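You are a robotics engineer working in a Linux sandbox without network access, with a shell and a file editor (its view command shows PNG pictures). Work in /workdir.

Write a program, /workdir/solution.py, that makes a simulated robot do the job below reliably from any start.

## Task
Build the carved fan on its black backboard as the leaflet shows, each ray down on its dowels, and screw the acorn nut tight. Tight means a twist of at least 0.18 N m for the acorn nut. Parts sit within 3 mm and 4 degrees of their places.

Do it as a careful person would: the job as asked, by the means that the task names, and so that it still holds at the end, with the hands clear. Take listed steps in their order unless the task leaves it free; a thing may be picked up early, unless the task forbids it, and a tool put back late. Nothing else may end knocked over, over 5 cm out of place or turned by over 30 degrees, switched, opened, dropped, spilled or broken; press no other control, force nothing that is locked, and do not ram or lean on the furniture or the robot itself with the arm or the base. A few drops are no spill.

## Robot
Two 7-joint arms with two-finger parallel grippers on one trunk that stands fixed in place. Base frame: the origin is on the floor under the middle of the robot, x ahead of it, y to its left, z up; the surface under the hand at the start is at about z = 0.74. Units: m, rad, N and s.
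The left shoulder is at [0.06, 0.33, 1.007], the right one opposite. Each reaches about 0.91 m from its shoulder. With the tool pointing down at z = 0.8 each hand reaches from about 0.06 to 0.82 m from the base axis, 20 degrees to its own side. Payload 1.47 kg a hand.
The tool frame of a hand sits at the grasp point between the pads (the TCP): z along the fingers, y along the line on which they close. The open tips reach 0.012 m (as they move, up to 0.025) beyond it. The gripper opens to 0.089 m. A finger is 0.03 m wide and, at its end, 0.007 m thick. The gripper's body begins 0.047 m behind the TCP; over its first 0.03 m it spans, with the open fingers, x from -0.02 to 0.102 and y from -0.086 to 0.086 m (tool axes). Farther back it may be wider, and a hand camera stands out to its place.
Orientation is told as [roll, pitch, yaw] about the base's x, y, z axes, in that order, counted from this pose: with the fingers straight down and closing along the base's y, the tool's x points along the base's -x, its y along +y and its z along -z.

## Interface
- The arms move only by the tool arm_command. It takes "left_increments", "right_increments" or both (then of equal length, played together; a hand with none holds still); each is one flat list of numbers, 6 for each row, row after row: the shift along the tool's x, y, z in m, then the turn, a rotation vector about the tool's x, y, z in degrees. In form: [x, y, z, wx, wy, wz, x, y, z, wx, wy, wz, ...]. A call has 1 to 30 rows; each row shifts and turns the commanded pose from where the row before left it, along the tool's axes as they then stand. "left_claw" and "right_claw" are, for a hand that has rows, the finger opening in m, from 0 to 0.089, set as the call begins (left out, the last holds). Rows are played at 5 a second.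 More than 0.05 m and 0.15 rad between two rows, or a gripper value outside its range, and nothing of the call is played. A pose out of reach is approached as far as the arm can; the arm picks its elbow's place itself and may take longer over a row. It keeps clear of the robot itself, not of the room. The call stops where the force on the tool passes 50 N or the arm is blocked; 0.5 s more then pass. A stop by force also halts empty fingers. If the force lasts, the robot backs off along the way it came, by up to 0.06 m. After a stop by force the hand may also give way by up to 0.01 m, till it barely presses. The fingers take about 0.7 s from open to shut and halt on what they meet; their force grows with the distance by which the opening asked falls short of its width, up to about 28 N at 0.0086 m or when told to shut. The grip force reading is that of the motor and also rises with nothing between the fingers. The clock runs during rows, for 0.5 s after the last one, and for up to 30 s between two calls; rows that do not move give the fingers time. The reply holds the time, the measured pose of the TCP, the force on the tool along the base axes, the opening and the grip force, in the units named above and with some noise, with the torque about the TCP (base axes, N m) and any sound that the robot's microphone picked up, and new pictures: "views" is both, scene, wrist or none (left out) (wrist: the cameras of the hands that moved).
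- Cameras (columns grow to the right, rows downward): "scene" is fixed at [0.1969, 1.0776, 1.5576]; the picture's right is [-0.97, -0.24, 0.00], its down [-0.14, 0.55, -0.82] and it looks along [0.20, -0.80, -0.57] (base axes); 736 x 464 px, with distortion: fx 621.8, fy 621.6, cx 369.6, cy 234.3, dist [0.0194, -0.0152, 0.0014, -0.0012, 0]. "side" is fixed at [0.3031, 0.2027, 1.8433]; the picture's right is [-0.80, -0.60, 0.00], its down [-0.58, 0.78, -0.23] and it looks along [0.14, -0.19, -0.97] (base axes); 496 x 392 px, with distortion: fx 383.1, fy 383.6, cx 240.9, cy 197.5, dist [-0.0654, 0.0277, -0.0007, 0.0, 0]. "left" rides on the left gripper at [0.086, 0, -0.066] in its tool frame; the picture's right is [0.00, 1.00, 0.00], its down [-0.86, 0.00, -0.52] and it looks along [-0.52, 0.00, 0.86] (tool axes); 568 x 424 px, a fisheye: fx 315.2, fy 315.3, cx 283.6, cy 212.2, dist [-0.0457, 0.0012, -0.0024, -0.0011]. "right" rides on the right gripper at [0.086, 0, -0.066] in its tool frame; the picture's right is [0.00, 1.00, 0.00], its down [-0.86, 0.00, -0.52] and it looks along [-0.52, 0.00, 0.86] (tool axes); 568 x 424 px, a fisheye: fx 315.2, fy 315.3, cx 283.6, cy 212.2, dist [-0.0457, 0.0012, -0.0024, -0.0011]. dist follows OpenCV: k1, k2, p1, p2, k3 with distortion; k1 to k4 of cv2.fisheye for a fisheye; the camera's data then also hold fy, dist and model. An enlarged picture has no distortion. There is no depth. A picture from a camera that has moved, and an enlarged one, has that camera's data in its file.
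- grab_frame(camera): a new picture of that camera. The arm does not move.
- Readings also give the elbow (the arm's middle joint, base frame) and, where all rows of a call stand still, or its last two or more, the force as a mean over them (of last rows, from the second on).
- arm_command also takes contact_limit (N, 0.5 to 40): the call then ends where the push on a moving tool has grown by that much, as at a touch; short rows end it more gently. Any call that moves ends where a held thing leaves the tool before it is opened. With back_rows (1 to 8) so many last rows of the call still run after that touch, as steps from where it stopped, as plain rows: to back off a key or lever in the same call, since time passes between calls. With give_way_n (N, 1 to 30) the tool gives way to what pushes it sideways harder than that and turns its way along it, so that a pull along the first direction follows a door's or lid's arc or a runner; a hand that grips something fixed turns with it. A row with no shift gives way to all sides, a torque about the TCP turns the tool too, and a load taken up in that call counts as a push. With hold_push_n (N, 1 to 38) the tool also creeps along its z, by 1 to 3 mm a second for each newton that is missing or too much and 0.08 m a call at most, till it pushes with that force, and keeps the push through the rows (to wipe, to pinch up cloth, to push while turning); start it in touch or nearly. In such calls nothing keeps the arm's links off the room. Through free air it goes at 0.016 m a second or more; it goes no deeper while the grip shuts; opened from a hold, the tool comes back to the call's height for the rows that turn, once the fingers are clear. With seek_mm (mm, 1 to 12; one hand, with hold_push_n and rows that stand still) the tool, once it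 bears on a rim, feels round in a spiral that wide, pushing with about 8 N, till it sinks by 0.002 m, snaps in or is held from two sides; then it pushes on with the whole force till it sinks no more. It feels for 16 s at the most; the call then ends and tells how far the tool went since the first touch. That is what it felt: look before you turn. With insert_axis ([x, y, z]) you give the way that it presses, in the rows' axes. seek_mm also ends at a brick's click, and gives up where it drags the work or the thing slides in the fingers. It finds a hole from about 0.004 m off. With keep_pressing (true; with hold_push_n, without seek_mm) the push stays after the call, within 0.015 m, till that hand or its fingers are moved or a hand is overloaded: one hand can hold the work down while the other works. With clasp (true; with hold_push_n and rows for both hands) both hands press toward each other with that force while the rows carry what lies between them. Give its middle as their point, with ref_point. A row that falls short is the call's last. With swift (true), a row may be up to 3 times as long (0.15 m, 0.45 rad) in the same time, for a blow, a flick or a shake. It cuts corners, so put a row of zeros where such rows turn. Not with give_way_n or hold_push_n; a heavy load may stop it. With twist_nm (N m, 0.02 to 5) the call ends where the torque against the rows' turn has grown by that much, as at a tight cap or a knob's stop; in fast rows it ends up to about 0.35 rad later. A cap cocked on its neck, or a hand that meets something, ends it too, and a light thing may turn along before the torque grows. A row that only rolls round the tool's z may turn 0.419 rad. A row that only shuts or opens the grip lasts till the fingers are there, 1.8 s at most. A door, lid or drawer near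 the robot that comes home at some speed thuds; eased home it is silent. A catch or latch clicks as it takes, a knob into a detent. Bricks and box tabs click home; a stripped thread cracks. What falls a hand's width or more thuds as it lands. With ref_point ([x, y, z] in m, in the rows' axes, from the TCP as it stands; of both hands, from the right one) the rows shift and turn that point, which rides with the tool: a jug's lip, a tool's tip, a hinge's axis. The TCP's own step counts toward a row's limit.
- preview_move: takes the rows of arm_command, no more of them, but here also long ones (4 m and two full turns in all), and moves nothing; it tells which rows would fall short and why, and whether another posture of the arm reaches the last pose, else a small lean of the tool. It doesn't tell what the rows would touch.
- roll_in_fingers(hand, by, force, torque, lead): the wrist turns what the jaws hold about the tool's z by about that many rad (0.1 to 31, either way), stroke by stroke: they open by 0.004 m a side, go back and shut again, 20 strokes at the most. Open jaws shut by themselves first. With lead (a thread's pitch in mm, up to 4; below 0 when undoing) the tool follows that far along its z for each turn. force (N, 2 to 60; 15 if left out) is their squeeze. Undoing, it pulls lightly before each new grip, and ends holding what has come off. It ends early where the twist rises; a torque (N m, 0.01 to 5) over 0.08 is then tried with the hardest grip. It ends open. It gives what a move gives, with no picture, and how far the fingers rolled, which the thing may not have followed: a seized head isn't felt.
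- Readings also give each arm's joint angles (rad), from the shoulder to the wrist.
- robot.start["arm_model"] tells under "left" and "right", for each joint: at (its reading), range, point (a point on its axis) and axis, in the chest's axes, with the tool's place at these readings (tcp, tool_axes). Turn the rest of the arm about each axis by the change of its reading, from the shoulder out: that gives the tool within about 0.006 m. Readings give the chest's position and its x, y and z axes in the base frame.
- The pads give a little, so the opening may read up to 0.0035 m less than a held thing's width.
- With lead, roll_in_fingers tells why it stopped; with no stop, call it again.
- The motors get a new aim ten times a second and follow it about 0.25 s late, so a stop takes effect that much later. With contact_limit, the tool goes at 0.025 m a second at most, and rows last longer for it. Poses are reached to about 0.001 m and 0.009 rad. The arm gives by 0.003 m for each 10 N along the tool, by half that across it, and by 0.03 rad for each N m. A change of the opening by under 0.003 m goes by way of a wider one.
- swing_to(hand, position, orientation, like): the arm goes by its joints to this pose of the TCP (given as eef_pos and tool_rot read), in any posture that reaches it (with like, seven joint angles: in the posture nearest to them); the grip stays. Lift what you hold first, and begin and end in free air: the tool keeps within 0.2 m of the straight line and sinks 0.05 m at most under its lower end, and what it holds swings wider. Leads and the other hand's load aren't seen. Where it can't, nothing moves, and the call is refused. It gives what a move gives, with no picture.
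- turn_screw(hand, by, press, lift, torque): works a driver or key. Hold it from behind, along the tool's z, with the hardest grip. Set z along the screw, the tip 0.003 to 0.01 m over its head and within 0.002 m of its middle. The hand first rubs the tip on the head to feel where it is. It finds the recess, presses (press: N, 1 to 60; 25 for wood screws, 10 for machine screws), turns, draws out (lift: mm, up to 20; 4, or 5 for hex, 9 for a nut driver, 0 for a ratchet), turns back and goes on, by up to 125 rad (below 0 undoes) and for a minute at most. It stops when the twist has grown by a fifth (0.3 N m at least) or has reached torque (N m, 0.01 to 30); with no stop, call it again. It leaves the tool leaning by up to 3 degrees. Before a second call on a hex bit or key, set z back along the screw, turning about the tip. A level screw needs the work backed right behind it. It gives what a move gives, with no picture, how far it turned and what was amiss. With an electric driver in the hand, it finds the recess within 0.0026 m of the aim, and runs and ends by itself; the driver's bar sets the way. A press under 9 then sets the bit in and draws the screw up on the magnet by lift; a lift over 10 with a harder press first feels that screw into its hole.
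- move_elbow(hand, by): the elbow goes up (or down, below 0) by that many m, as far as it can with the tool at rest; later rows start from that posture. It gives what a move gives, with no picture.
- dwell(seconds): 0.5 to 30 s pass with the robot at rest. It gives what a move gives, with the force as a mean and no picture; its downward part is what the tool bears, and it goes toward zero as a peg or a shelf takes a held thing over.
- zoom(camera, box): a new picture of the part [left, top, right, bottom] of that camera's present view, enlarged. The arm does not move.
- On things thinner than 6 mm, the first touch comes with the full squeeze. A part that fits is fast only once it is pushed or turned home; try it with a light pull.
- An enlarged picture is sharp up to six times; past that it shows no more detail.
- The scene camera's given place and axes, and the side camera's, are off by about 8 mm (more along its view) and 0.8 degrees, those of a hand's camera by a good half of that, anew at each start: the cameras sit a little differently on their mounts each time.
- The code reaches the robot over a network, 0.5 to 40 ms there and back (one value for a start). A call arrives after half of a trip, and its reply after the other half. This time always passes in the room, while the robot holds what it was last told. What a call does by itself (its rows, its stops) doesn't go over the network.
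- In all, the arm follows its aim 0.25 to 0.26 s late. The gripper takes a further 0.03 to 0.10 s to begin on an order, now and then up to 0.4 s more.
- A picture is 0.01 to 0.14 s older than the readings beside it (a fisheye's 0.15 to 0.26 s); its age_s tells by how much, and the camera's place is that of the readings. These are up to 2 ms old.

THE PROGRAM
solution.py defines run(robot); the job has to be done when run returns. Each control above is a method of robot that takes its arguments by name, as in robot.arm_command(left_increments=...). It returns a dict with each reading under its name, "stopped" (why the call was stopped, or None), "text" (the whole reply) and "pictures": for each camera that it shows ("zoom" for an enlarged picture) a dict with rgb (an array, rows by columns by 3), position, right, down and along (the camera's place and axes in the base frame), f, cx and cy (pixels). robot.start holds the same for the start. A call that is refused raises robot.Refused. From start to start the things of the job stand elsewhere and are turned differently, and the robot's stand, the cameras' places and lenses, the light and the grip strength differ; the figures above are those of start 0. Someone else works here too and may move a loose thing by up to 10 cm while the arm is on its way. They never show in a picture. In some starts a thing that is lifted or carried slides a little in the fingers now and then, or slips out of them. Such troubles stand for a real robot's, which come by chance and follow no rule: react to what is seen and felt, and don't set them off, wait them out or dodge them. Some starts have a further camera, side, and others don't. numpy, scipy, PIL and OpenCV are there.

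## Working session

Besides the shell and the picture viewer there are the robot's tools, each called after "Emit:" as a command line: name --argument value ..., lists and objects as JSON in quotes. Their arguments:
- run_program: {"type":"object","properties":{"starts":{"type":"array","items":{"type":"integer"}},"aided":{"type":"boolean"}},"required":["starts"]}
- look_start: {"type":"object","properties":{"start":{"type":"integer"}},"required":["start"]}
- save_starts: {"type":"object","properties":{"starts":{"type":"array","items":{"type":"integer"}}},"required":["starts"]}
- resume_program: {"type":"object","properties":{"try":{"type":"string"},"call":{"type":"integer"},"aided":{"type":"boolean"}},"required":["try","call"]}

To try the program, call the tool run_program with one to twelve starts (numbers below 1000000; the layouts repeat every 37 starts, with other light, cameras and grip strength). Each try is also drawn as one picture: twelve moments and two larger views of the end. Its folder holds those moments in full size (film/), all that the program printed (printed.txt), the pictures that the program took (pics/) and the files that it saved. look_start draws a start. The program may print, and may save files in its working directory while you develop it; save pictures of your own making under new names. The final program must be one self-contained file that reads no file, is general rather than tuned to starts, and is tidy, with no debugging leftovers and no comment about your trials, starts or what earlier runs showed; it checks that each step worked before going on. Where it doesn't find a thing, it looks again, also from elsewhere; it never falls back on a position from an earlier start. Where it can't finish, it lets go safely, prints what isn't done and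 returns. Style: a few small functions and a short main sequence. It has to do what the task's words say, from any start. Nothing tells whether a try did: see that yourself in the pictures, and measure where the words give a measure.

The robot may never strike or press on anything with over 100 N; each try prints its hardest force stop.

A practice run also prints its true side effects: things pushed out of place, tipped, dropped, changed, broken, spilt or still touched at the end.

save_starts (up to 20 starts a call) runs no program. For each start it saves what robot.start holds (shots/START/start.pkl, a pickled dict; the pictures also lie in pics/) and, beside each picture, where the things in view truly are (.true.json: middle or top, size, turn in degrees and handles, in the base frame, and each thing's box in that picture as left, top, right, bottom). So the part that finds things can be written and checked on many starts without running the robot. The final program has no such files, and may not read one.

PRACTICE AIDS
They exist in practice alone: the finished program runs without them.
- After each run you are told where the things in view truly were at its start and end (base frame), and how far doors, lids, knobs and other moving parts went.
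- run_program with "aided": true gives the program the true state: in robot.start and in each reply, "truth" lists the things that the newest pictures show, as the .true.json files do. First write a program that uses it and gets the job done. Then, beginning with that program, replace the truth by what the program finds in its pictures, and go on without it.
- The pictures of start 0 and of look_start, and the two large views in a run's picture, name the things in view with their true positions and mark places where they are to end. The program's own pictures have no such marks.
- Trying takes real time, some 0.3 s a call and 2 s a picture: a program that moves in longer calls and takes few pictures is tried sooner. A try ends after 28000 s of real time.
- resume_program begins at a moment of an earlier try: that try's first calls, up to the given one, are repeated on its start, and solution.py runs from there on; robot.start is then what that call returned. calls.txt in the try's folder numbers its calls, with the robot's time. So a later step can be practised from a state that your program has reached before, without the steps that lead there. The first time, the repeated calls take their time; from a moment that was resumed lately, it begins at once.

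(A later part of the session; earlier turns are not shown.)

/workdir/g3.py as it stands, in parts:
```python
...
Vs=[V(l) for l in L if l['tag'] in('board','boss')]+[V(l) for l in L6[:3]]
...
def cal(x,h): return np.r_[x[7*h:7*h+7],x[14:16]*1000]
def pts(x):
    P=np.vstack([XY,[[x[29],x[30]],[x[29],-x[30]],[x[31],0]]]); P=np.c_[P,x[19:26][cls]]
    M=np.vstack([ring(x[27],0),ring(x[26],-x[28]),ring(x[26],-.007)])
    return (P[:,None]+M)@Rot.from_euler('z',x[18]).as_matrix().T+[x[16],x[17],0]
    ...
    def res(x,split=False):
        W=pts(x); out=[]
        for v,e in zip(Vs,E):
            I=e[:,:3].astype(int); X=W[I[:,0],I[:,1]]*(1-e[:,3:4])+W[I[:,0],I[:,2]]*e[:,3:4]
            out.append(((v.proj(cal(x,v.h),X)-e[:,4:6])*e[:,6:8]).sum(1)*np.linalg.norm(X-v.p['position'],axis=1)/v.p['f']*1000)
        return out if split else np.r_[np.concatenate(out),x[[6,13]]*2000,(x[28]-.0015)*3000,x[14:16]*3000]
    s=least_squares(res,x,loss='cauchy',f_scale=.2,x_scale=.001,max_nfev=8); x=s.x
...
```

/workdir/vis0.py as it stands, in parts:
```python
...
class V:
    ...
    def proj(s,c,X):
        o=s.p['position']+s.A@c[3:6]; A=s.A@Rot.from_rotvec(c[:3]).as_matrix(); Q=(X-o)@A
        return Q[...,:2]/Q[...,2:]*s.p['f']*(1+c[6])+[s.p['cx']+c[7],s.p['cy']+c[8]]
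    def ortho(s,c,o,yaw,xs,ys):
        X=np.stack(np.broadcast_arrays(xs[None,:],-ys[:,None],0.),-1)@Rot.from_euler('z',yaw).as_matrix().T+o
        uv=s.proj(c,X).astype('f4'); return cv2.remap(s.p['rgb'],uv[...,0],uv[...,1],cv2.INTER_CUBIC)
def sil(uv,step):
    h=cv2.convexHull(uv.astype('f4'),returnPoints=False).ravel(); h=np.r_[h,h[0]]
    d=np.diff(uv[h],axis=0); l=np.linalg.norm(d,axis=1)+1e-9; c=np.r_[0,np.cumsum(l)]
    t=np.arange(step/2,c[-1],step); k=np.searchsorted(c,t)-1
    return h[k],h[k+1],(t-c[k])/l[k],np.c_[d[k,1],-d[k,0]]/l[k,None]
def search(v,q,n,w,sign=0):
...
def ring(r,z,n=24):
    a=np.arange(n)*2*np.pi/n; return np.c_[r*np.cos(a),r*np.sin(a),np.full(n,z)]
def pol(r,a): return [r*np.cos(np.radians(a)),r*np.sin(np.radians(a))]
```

View /workdir/v/a.png

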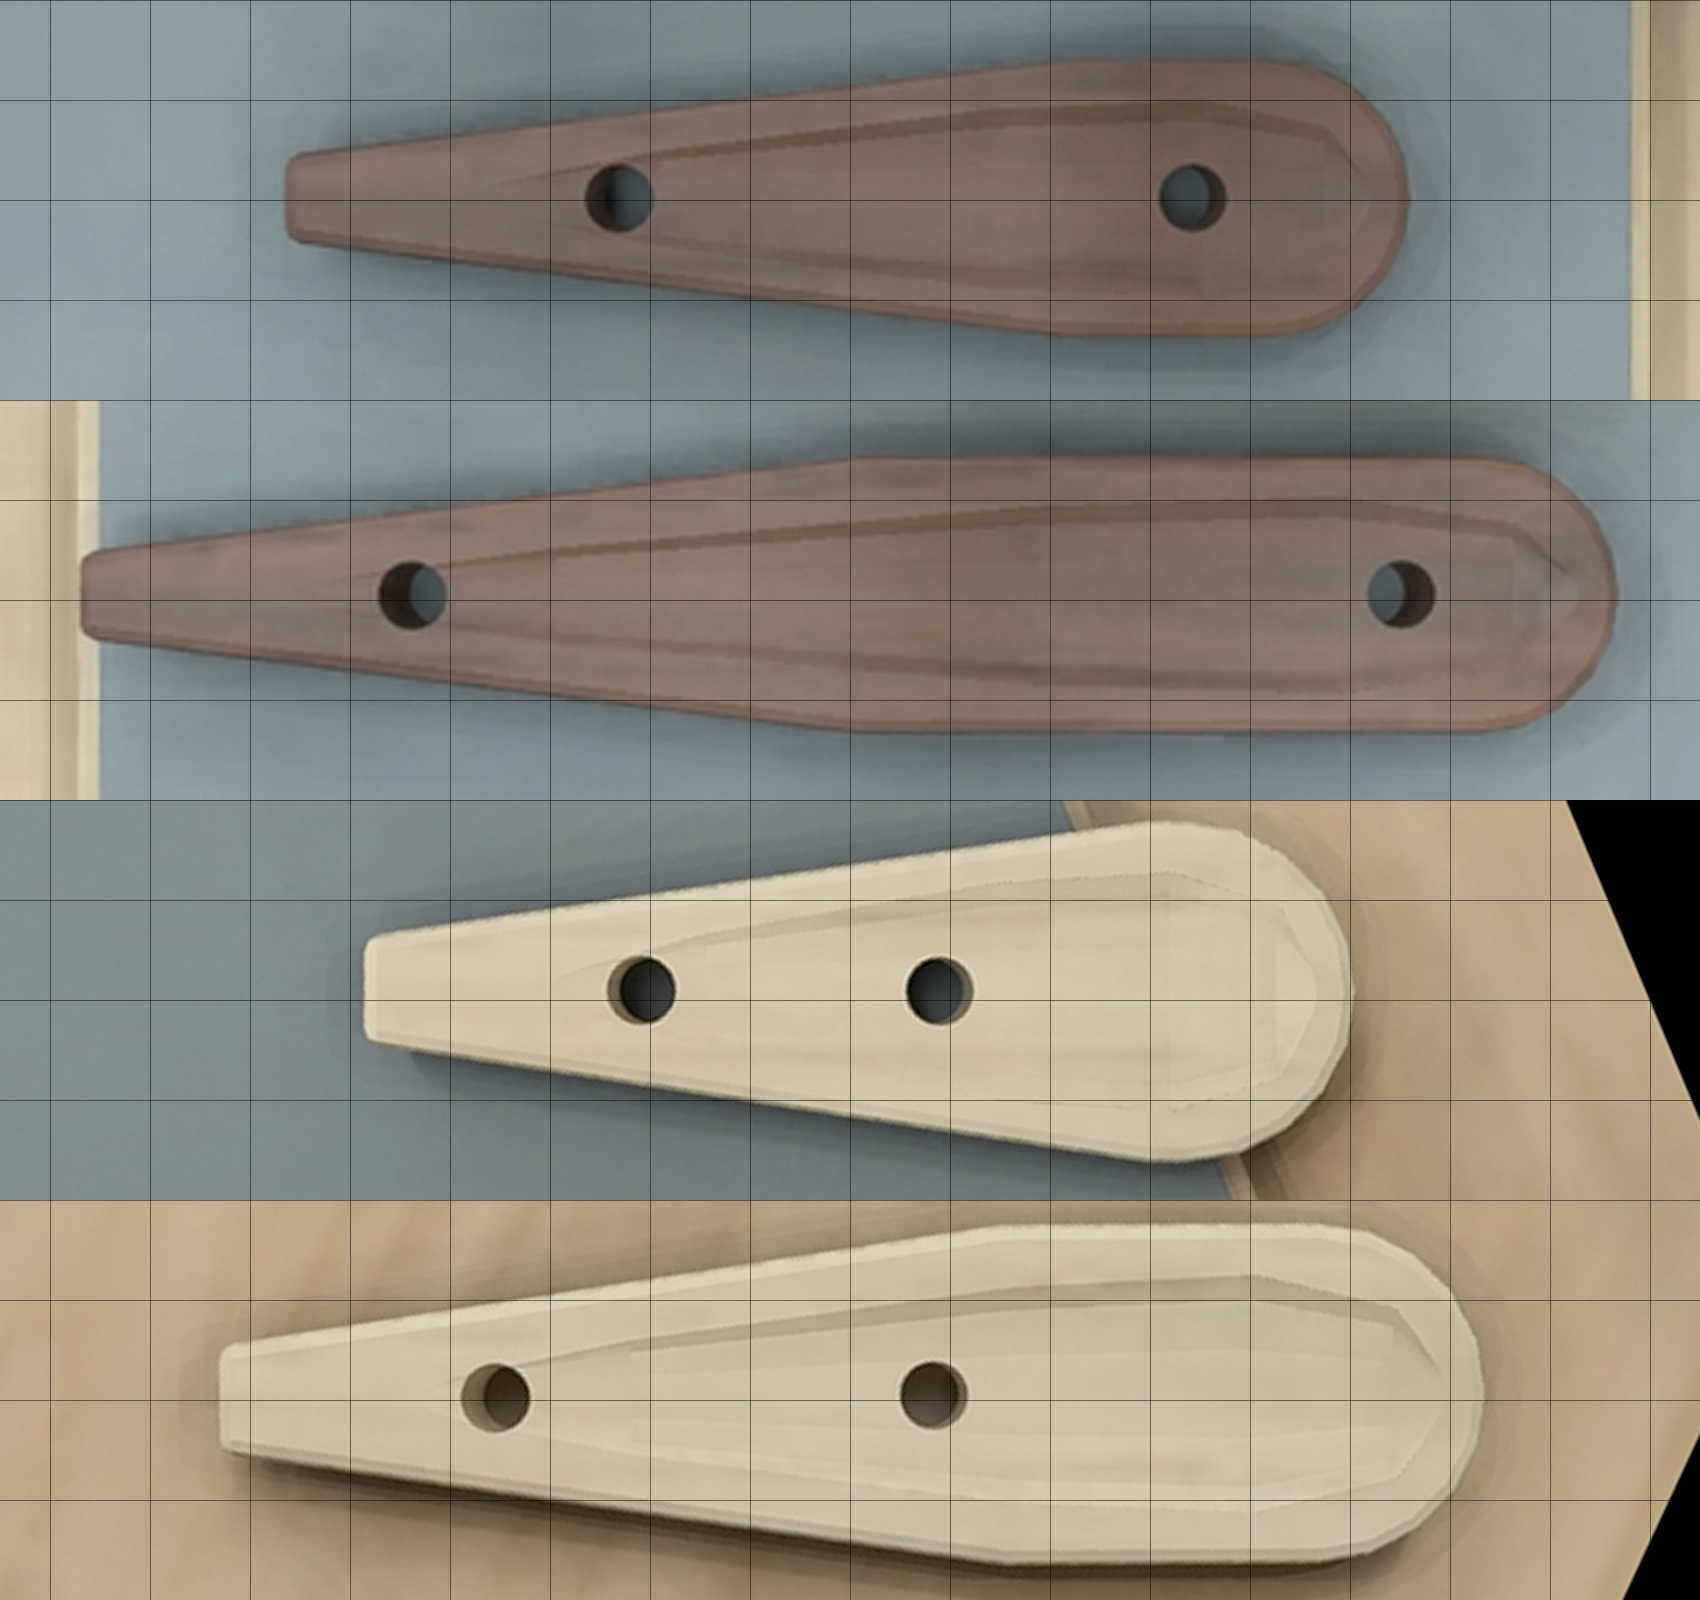

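```bash
cd /workdir; export OMP_NUM_THREADS=1 OPENBLAS_NUM_THREADS=1 MALLOC_TRIM_THRESHOLD_=1000000000 MALLOC_MMAP_THRESHOLD_=1000000000; sed -i 's/x\[\[6,13\]\]\*2000/x[[6,13]]*0/; s/x\[14:16\]\*3000/x[14:16]*0/' g3.py; cat >> g3.py <<'E'
k=3; v=Vs[k]; e=E[k]; r=res(x,1)[k]; im=cv2.resize(v.p['rgb'],None,fx=5,fy=5,interpolation=cv2.INTER_CUBIC)
W=pts(x); I=e[:,:3].astype(int); X=W[I[:,0],I[:,1]]*(1-e[:,3:4])+W[I[:,0],I[:,2]]*e[:,3:4]; uv=v.proj(cal(x,v.h),X)
for a,b in zip(uv,e[:,4:6]):
    cv2.circle(im,tuple(((a+.5)*5).astype(int)),1,(0,255,0),-1); cv2.circle(im,tuple(((b+.5)*5).astype(int)),1,(255,0,0),-1)
cv2.imwrite('v/b.png',im[900:1700,800:2000,::-1])
E
time python3 g3.py
```

```text
0 6951 0.2131102862497708
1 7330 0.19592766260313244
2 7294 0.1918412945188933
3 7284 0.18887036008925712
4 7048 0.17154190966933391
5 7045 0.17147604445639775
6 7046 0.17265777853187975
7 7049 0.17295396047315548
[ -4.5    4.57  11.    -3.6    3.71   1.55  -0.32 -16.17 -14.69  -1.28  -3.82  -4.58  -4.67  56.26   0.03  -0.36]
[468.07  30.82   0.95 768.21 770.76 782.25 784.74 796.19 796.23 806.87   2.9    1.79   1.25   6.04  23.    20.19]
0 [ 0.1  -0.23  0.07]; 1 [-0.21 -0.11  0.05]; 2 [-0.22  0.13  0.05]; 3 [ 0.07  0.07 -0.01]; 4 [-0.14  0.    0.01]; 5 [ 0.19 -0.07 -0.02]; 6 [ 0.08 -0.06  0.02]; 7 [ 0.07  0.01 -0.02]; 8 [-0.15  0.11 -0.02]; 9 [0.06 0.13 0.  ]; 10 [-0.11  0.06 -0.05]; 11 [ 0.08 -0.05 -0.06]; 12 [ 0.13 -0.2   0.01]; 13 [ 0.13 -0.06 -0.02]; 14 [-0.09 -0.04 -0.04]; 15 [-0.33  0.08  0.07]; 16 [-0.12  0.04  0.04]; 17 [0.07 0.11 0.04]; 18 [-0.05  0.15 -0.1 ]; 19 [-0.02  0.07 -0.08]; 20 [ 0.07  0.13 -0.1 ]; 
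real	0m15.689s
user	0m9.312s
sys	0m6.132s
```

View /workdir/v/b.png

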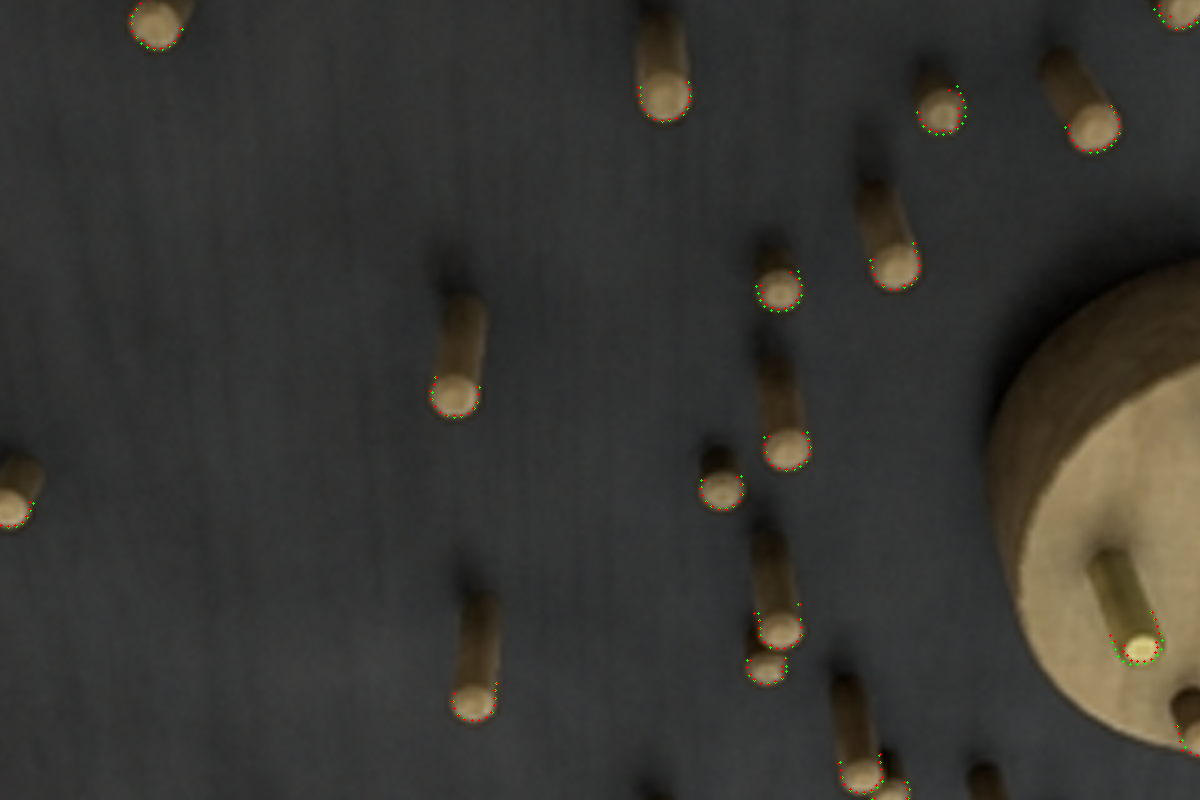

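```bash
cd /workdir; cat > env.sh <<'E'
export OMP_NUM_THREADS=1 OPENBLAS_NUM_THREADS=1 MALLOC_TRIM_THRESHOLD_=1000000000 MALLOC_MMAP_THRESHOLD_=1000000000
E
. env.sh; python3 - <<'E'
src=open('g3.py').read().split("C=[cal(x,0)")[0]
exec(src)
print()
from scipy.optimize import least_squares
for k,v in enumerate(Vs):
    e=E[k]; W=pts(x); I=e[:,:3].astype(int); X=W[I[:,0],I[:,1]]*(1-e[:,3:4])+W[I[:,0],I[:,2]]*e[:,3:4]
    m=I[:,0]<26
    def f(c): return ((v.proj(np.r_[c,cal(x,v.h)[7:]],X[m])-e[m,4:6])*e[m,6:8]).sum(1)
    s=least_squares(f,cal(x,v.h)[:7],loss='cauchy',f_scale=.3,x_scale=.001)
    print(k,v.h,v.p['f'],v.p['age_s'],np.round(s.x*1000,1),'%.3f %.3f'%(np.median(abs(f(cal(x,v.h)[:7]))),np.median(abs(s.fun))))
E
```

```text
0 6951 0.2131102862497708
1 7330 0.19592766260313244
2 7294 0.1918412945188933
3 7284 0.18887036008925712
4 7048 0.17154190966933391
5 7045 0.17147604445639775
6 7046 0.17265777853187975
7 7049 0.17295396047315548
[ -4.5    4.57  11.    -3.6    3.71   1.55  -0.32 -16.17 -14.69  -1.28  -3.82  -4.58  -4.67  56.26   0.03  -0.36]
[468.07  30.82   0.95 768.21 770.76 782.25 784.74 796.19 796.23 806.87   2.9    1.79   1.25   6.04  23.    20.19]
0 [ 0.1  -0.23  0.07]; 1 [-0.21 -0.11  0.05]; 2 [-0.22  0.13  0.05]; 3 [ 0.07  0.07 -0.01]; 4 [-0.14  0.    0.01]; 5 [ 0.19 -0.07 -0.02]; 6 [ 0.08 -0.06  0.02]; 7 [ 0.07  0.01 -0.02]; 8 [-0.15  0.11 -0.02]; 9 [0.06 0.13 0.  ]; 10 [-0.11  0.06 -0.05]; 11 [ 0.08 -0.05 -0.06]; 12 [ 0.13 -0.2   0.01]; 13 [ 0.13 -0.06 -0.02]; 14 [-0.09 -0.04 -0.04]; 15 [-0.33  0.08  0.07]; 16 [-0.12  0.04  0.04]; 17 [0.07 0.11 0.04]; 18 [-0.05  0.15 -0.1 ]; 19 [-0.02  0.07 -0.08]; 20 [ 0.07  0.13 -0.1 ]; 
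0 0 402.1 0.167 [-3.4  2.3 11.7 -2.8  3.8  1.5 -0.3] 0.265 0.101
1 0 402.1 0.196 [-2.2  1.2 10.8 -2.9  4.3  0.2  3.2] 0.295 0.084
2 0 402.1 0.177 [-2.6  2.3 10.3 -3.3  4.5  0.3  2.7] 0.346 0.102
3 0 402.1 0.189 [-2.8  5.4 11.1 -3.8  4.2  1.6 -0.2] 0.143 0.115
4 0 402.1 0.178 [ -1.7   4.5  10.8  -3.7   4.5   4.5 -12.2] 0.189 0.092
5 0 402.1 0.19 [-4.8  5.  11.4 -3.5  3.5  1.4  1.3] 0.263 0.094
6 0 402.1 0.169 [ -4.2   3.8  10.7  -3.3   3.7   4.3 -10.5] 0.109 0.086
7 0 402.1 0.178 [-5.   6.  12.3 -3.9  3.5  2.  -2.1] 0.155 0.104
8 0 402.1 0.167 [-6.1  2.9 10.2 -3.3  3.4  1.7 -0.1] 0.198 0.096
9 0 402.1 0.189 [-5.9  2.4  9.7 -2.9  3.4  0.6  3.6] 0.131 0.093
10 0 825.6 0.167 [-5.1  3.9 11.7 -3.6  3.6  1.9 -0.8] 0.364 0.145
11 0 825.6 0.189 [-5.7  4.9 11.8 -3.6  3.4  2.5 -5.8] 0.554 0.213
12 1 402.1 0.17 [-2.4 -6.9 -2.5 -5.6 -1.6  7.4  4.4] 0.622 0.133
13 1 402.1 0.182 [  1.7 -10.   -2.2  -5.   -0.2  16.  -26.6] 0.400 0.129
14 1 402.1 0.184 [ 1.1 -6.8 -2.3 -6.2 -0.4  9.9 -1.9] 0.404 0.105
15 1 402.1 0.163 [ 4.7 -7.2 -2.2 -7.   1.6  8.6  3.6] 0.726 0.133
16 1 402.1 0.175 [ 5.5 -6.9 -3.2 -7.   1.8  8.8  0.4] 0.732 0.136
17 1 402.1 0.187 [ 2.3 -7.  -1.  -6.   0.9  6.2 10.1] 0.372 0.101
18 0 1756.0 0.166 [-4.9  4.4 12.3 -3.6  3.6  1.8 -0.6] 0.371 0.291
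19 0 1756.0 0.178 [-5.1  4.4 12.4 -3.5  3.5  0.8  2.2] 0.495 0.335
20 0 1756.0 0.167 [-4.   4.8 11.4 -3.6  3.8  2.7 -5.4] 0.468 0.303
```

```bash
cd /workdir; . env.sh; cat > g4.py <<'E'
from vis0 import *
np.set_printoptions(suppress=True,linewidth=200)
L=pickle.load(open('runs/005_start0/log.pkl','rb')); L6=pickle.load(open('runs/006_start0/log.pkl','rb'))
Vs=[V(l) for l in L if l['tag'] in('board','boss')]+[V(l) for l in L6[:3]]
XY=[pol(.070,a) for a in range(-78,79,26)]+[pol(.170-.014*abs(a)/26,a) for a in range(-78,79,26)]+[pol(.064,a) for a in range(-65,66,26)]+[pol(.108-.007*(abs(a)-13)/26,a) for a in range(-65,66,26)]
XY=np.array(XY); Z=np.array([.768]*7+[.7705]*7+[.782]*6+[.7845]*6)-.758
M=np.vstack([ring(.0018,0),ring(.0029,-.0013),ring(.0029,-.007)]); W0=np.c_[XY,Z][:,None]+M
out=[]
for h,c0 in[(0,[-4.5,4.6,11,-3.6,3.7,1.5]),(1,[2,-7,-2,-6,0,8.5])]:
  x=np.r_[c0,0,0,0,468,30.8,758,0,0,0]*1e-3
  vs=[v for v in Vs if v.h==h]
  cal=lambda x:np.r_[x[:6],0,0,-.4]
  pts=lambda x:W0@Rot.from_rotvec(x[6:9]).as_matrix().T+x[9:12]
  for it in range(8):
    W=pts(x); E=[]
    for v in vs:
        rows=[]
        for i in range(len(W)):
            uv=v.proj(cal(x),W[i]); sc=v.p['f']/np.linalg.norm(W[i,0]-v.p['position'])*.001
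            a,b,t,n=sil(uv,max(1.5,sc*.7)); q=uv[a]+t[:,None]*(uv[b]-uv[a])
            q,ok=search(v,q,n,np.ceil(sc*(2 if it<4 else .7))+1,1); ok&=(a<48)|(b<48)
            rows.append(np.c_[a*0+i,a,b,t,q,n][ok])
        E.append(np.vstack(rows))
    def res(x,split=False):
        W=pts(x); out=[]
        for v,e in zip(vs,E):
            I=e[:,:3].astype(int); X=W[I[:,0],I[:,1]]*(1-e[:,3:4])+W[I[:,0],I[:,2]]*e[:,3:4]
            out.append(((v.proj(cal(x),X)-e[:,4:6])*e[:,6:8]).sum(1)*np.linalg.norm(X-v.p['position'],axis=1)/v.p['f']*1000)
        return out if split else np.concatenate(out)
    s=least_squares(lambda y:res(y),x[:12],loss='cauchy',f_scale=.3,x_scale=.001); x=s.x
  print(h,np.median(abs(s.fun)),np.round(x*1000,2))
  for k,(r,e) in enumerate(zip(res(x,1),E)): m=abs(r)<.5; print(k,np.round(np.linalg.lstsq(np.c_[e[m,6:8],np.ones(m.sum())],r[m],rcond=None)[0],2),end='; ')
  print(); out.append(cal(x))
pickle.dump(out,open('cal5.pkl','wb'))
E
python3 g4.py
```

```text
0 0.1153362825390887 [ -4.15   4.74  10.6   -3.68   3.79   1.47   1.    -0.62   1.34 468.07  30.88 758.22]
0 [ 0.2  -0.26  0.08]; 1 [-0.18 -0.13  0.08]; 2 [-0.17  0.17  0.06]; 3 [0.08 0.11 0.02]; 4 [-0.13  0.06  0.03]; 5 [ 0.18 -0.05 -0.02]; 6 [ 0.02 -0.06  0.02]; 7 [ 0.04 -0.04  0.02]; 8 [-0.2   0.07 -0.02]; 9 [0.05 0.06 0.01]; 10 [-0.13  0.04 -0.05]; 11 [ 0.1  -0.06 -0.08]; 12 [-0.03  0.09 -0.07]; 13 [ 0.    0.06 -0.05]; 14 [ 0.1   0.12 -0.09]; 
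1 0.1743933091543446 [  6.   -10.92  11.73  -4.64   1.94   8.51   4.13  -2.15 -13.46 468.02  30.89 759.25]
0 [ 0.08 -0.11  0.01]; 1 [-0.12  0.09  0.03]; 2 [ 0.16  0.01 -0.02]; 3 [-0.22 -0.03  0.  ]; 4 [-0.13  0.17  0.08]; 5 [ 0.3  -0.38  0.14]; 
```

```bash
cd /workdir; . env.sh; cat > g5.py <<'E'
exec(open('g4.py').read().split('out=[]')[0])
W=W0@Rot.from_euler('z',.001).as_matrix().T+[.46807,.03085,.7582]
for k,v in enumerate(Vs[:18]):
  x=np.array([[-4.5,4.6,11,-3.6,3.7,1.5],[2,-7,-2,-6,0,8.5]][v.h])*1e-3
  cal=lambda x:np.r_[x[:6],0,0,-.4]
  for it in range(7):
    rows=[]
    for i in range(len(W)):
        uv=v.proj(cal(x),W[i]); sc=v.p['f']/np.linalg.norm(W[i,0]-v.p['position'])*.001
        a,b,t,n=sil(uv,max(1.5,sc*.7)); q=uv[a]+t[:,None]*(uv[b]-uv[a])
        q,ok=search(v,q,n,np.ceil(sc*(2 if it<4 else .7))+1,1); ok&=(a<48)|(b<48)
        rows.append(np.c_[a*0+i,a,b,t,q,n][ok])
    e=np.vstack(rows); I=e[:,:3].astype(int); X=W[I[:,0],I[:,1]]*(1-e[:,3:4])+W[I[:,0],I[:,2]]*e[:,3:4]
    s=least_squares(lambda x:((v.proj(cal(x),X)-e[:,4:6])*e[:,6:8]).sum(1),x,loss='cauchy',f_scale=.3,x_scale=.001); x=s.x
  Q=(W.mean((0,1))-v.p['position'])@v.A
  sh=x[3:]+np.cross(x[:3],Q)
  print(k,v.h,np.round(x*1000,1),'%.3f'%np.median(abs(s.fun)),len(e),'Q',np.round(Q,3),'shift cam',np.round(sh*1000,2),'world',np.round(v.A@sh*1000,2), 'yaw %.2f'%np.arctan2(-v.A[0,0],v.A[1,0]),'along z %.2f'%v.A[2,2])
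E
python3 g5.py
```

```text
0 0 [-3.5  2.5 11.7 -2.8  3.7  1.5] 0.095 345 Q [ 0.   -0.01  0.29] shift cam [-1.97  4.73  1.55] world [ 4.84 -1.99  1.15] yaw -0.00 along z -0.85
1 0 [-2.5  1.2 10.9 -2.9  4.1  1.2] 0.080 308 Q [ 0.002 -0.013  0.274] shift cam [-2.43  4.84  1.22] world [ 4.94 -2.42 -0.76] yaw -0.00 along z -1.00
2 0 [-2.3  2.8 10.6 -3.4  4.5  1.1] 0.101 330 Q [ 0.012 -0.008  0.273] shift cam [-2.54  5.29  1.06] world [5.54 2.07 0.78] yaw 0.80 along z -0.94
3 0 [-2.8  5.6 11.1 -3.8  4.2  1.7] 0.106 333 Q [0.016 0.004 0.279] shift cam [-2.31  5.16  1.55] world [2.32 5.21 1.37] yaw 1.57 along z -0.85
4 0 [-2.   4.6 10.8 -3.8  4.4  1.5] 0.090 341 Q [0.015 0.001 0.257] shift cam [-2.61  5.07  1.42] world [ 2.64  5.11 -1.2 ] yaw 1.57 along z -1.00
5 0 [-5.   5.5 11.4 -3.7  3.4  1.8] 0.094 349 Q [0.013 0.013 0.261] shift cam [-2.36  4.89  1.69] world [-1.66  5.42 -0.47] yaw 2.30 along z -0.97
6 0 [-4.4  4.  10.6 -3.4  3.6  1.5] 0.081 296 Q [-0.001  0.018  0.278] shift cam [-2.48  4.86  1.41] world [-4.91  2.5  -1.18] yaw 3.14 along z -1.00
7 0 [-5.4  6.1 12.2 -4.   3.4  1.4] 0.093 334 Q [0.001 0.018 0.284] shift cam [-2.46  4.9   1.34] world [-4.88  2.46  1.41] yaw 3.14 along z -0.86
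8 0 [-6.1  2.9 10.2 -3.4  3.3  1.8] 0.089 340 Q [-0.01   0.012  0.27 ] shift cam [-2.69  4.86  1.77] world [-5.58 -1.6  -0.55] yaw -2.38 along z -0.97
9 0 [-5.2  2.1  9.6 -2.9  3.5  1.6] 0.079 311 Q [-0.017  0.005  0.296] shift cam [-2.27  4.93  1.65] world [-2.87 -4.89  0.08] yaw -1.69 along z -0.94
10 0 [-4.8  4.  11.6 -3.7  3.7  1.9] 0.133 191 Q [ 0.001 -0.033  0.186] shift cam [-2.53  4.59  2.02] world [-4.67  2.53 -1.82] yaw 3.14 along z -1.00
11 0 [-5.9  5.  11.7 -3.6  3.3  1.5] 0.192 214 Q [-0.001 -0.038  0.166] shift cam [-2.34  4.27  1.76] world [-4.56  2.35  0.7 ] yaw 3.14 along z -0.86
12 1 [ 2.3 -6.8 -2.8 -5.6 -0.7  8.8] 0.100 375 Q [-0.013  0.002  0.278] shift cam [-7.49 -1.3   8.76] world [-7.49 -3.44 -8.17] yaw -1.57 along z -0.86
13 1 [ 2.3 -8.5 -2.  -5.3 -0.1  9.7] 0.099 354 Q [-0.017  0.003  0.256] shift cam [-7.51 -0.63  9.53] world [-7.5   0.27 -9.56] yaw -1.58 along z -1.00
14 1 [ 1.3 -6.8 -2.4 -6.2 -0.4  9.5] 0.097 367 Q [-0.014  0.009  0.26 ] shift cam [-7.99 -0.72  9.46] world [-7.04  4.11 -9.35] yaw -2.30 along z -0.97
15 1 [ 2.9 -6.4 -2.3 -7.3  1.   9.9] 0.099 323 Q [-0.002  0.017  0.277] shift cam [-9.    0.21  9.9 ] world [-0.65  9.   -9.88] yaw 3.14 along z -1.00
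16 1 [ 4.2 -6.  -2.4 -7.4  1.3  8.8] 0.111 345 Q [-0.001  0.015  0.285] shift cam [-9.05  0.08  8.84] world [-4.63  9.08 -7.49] yaw 3.14 along z -0.86
17 1 [ 2.9 -6.4 -1.2 -6.2  1.   8.9] 0.087 339 Q [0.012 0.015 0.271] shift cam [-7.92  0.16  9.07] world [ 3.84  7.35 -8.73] yaw 2.38 along z -0.97
```

```bash
cd /workdir; . env.sh
cat > g6.py <<'E'
from vis0 import *
L=pickle.load(open('runs/005_start0/log.pkl','rb')); L6=pickle.load(open('runs/006_start0/log.pkl','rb'))
C=[np.r_[np.array([-4.2,4.4,10.9,-3.6,3.75,1.5])*1e-3,0,0,-.4],np.r_[np.array([2.3,-7,-2.3,-5.6,-.4,9.2])*1e-3,0,0,-.4]]
def grid(im,n,ox,oy):
    im=(255*(im/255.)**.7).astype('u1'); im[oy%n::n,:]//=2; im[:,ox%n::n]//=2; return im
# board outline radial profile
for k in (6,4,1):
    v=V(L[k]); out=[]
    for a in list(range(-90,91,10))+[180]:
        r=np.arange(.010 if a==180 else .14,.03 if a==180 else .23,.0001); X=np.c_[np.outer(r,pol(1,a)),r*0]+[.46807,.03085,.7575]
        uv=v.proj(C[0],X).astype('f4'); g=cv2.remap(v.rgb,uv[None,:,0],uv[None,:,1],cv2.INTER_LINEAR)[0].mean(1)
        d=g[8:]-g[:-8]; j=d.argmax(); out.append('%d:%.1f'%(a,r[j+4]*1000) if d[j]>25 else '-')
    print(k,' '.join(out))
v=V(L[34]); a=grid(v.ortho(C[1],np.array([.598,-.322,.762]),0,np.arange(-350,350)*1e-4,np.arange(-550,550)*1e-4),100,350,550)
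v=V(L[10]); b=grid(v.ortho(C[0],np.array([.46807,.03085,.786]),0,np.arange(-200,500)*1e-4,np.arange(-550,550)*1e-4),100,200,550)
v=V(L6[0]); n=np.array([.473,-.155,.749]); d=n+[0,0,.016]-v.p['position']; d/=np.linalg.norm(d); print('elev',np.degrees(np.arcsin(d[2])))
u=np.cross(d,[0,0,1]); u/=np.linalg.norm(u)
X=n+np.arange(-250,250)[None,:,None]*1e-4*u+np.arange(450,-100,-1)[:,None,None]*1e-4*np.array([0,0,1]); uv=v.proj(C[0],X).astype('f4')
c=grid(cv2.remap(v.p['rgb'],uv[...,0],uv[...,1],cv2.INTER_CUBIC),50,250,450)
v=V(L[36]); e=grid(v.ortho(C[1],n+[0,0,.015],0,np.arange(-250,250)*1e-4,np.arange(-275,275)*1e-4),50,250,275)
cv2.imwrite('v/a.png',np.hstack([a,b,np.vstack([c,e])])[:,:,::-1])
E
python3 g6.py
```

```text
6 -90:179.9 -80:166.5 -70:174.8 -60:189.2 -50:171.9 -40:179.5 -30:187.4 -20:195.2 -10:200.3 0:202.6 10:200.5 20:195.1 30:187.6 40:179.6 50:171.9 60:165.7 70:175.2 80:167.2 90:168.2 180:19.3
4 -90:157.5 -80:166.6 -70:174.4 -60:189.0 -50:172.0 -40:179.3 -30:187.4 -20:194.8 -10:199.9 0:202.1 10:200.2 20:195.1 30:187.5 40:179.5 50:172.0 60:166.0 70:174.1 80:166.0 90:163.9 180:19.6
1 -90:163.9 -80:166.3 -70:174.2 -60:165.2 -50:171.8 -40:179.2 -30:187.5 -20:194.9 -10:200.5 0:202.7 10:200.8 20:195.2 30:188.0 40:179.8 50:172.4 60:189.9 70:174.8 80:166.7 90:164.2 180:19.3
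elev -14.805124339525921
```

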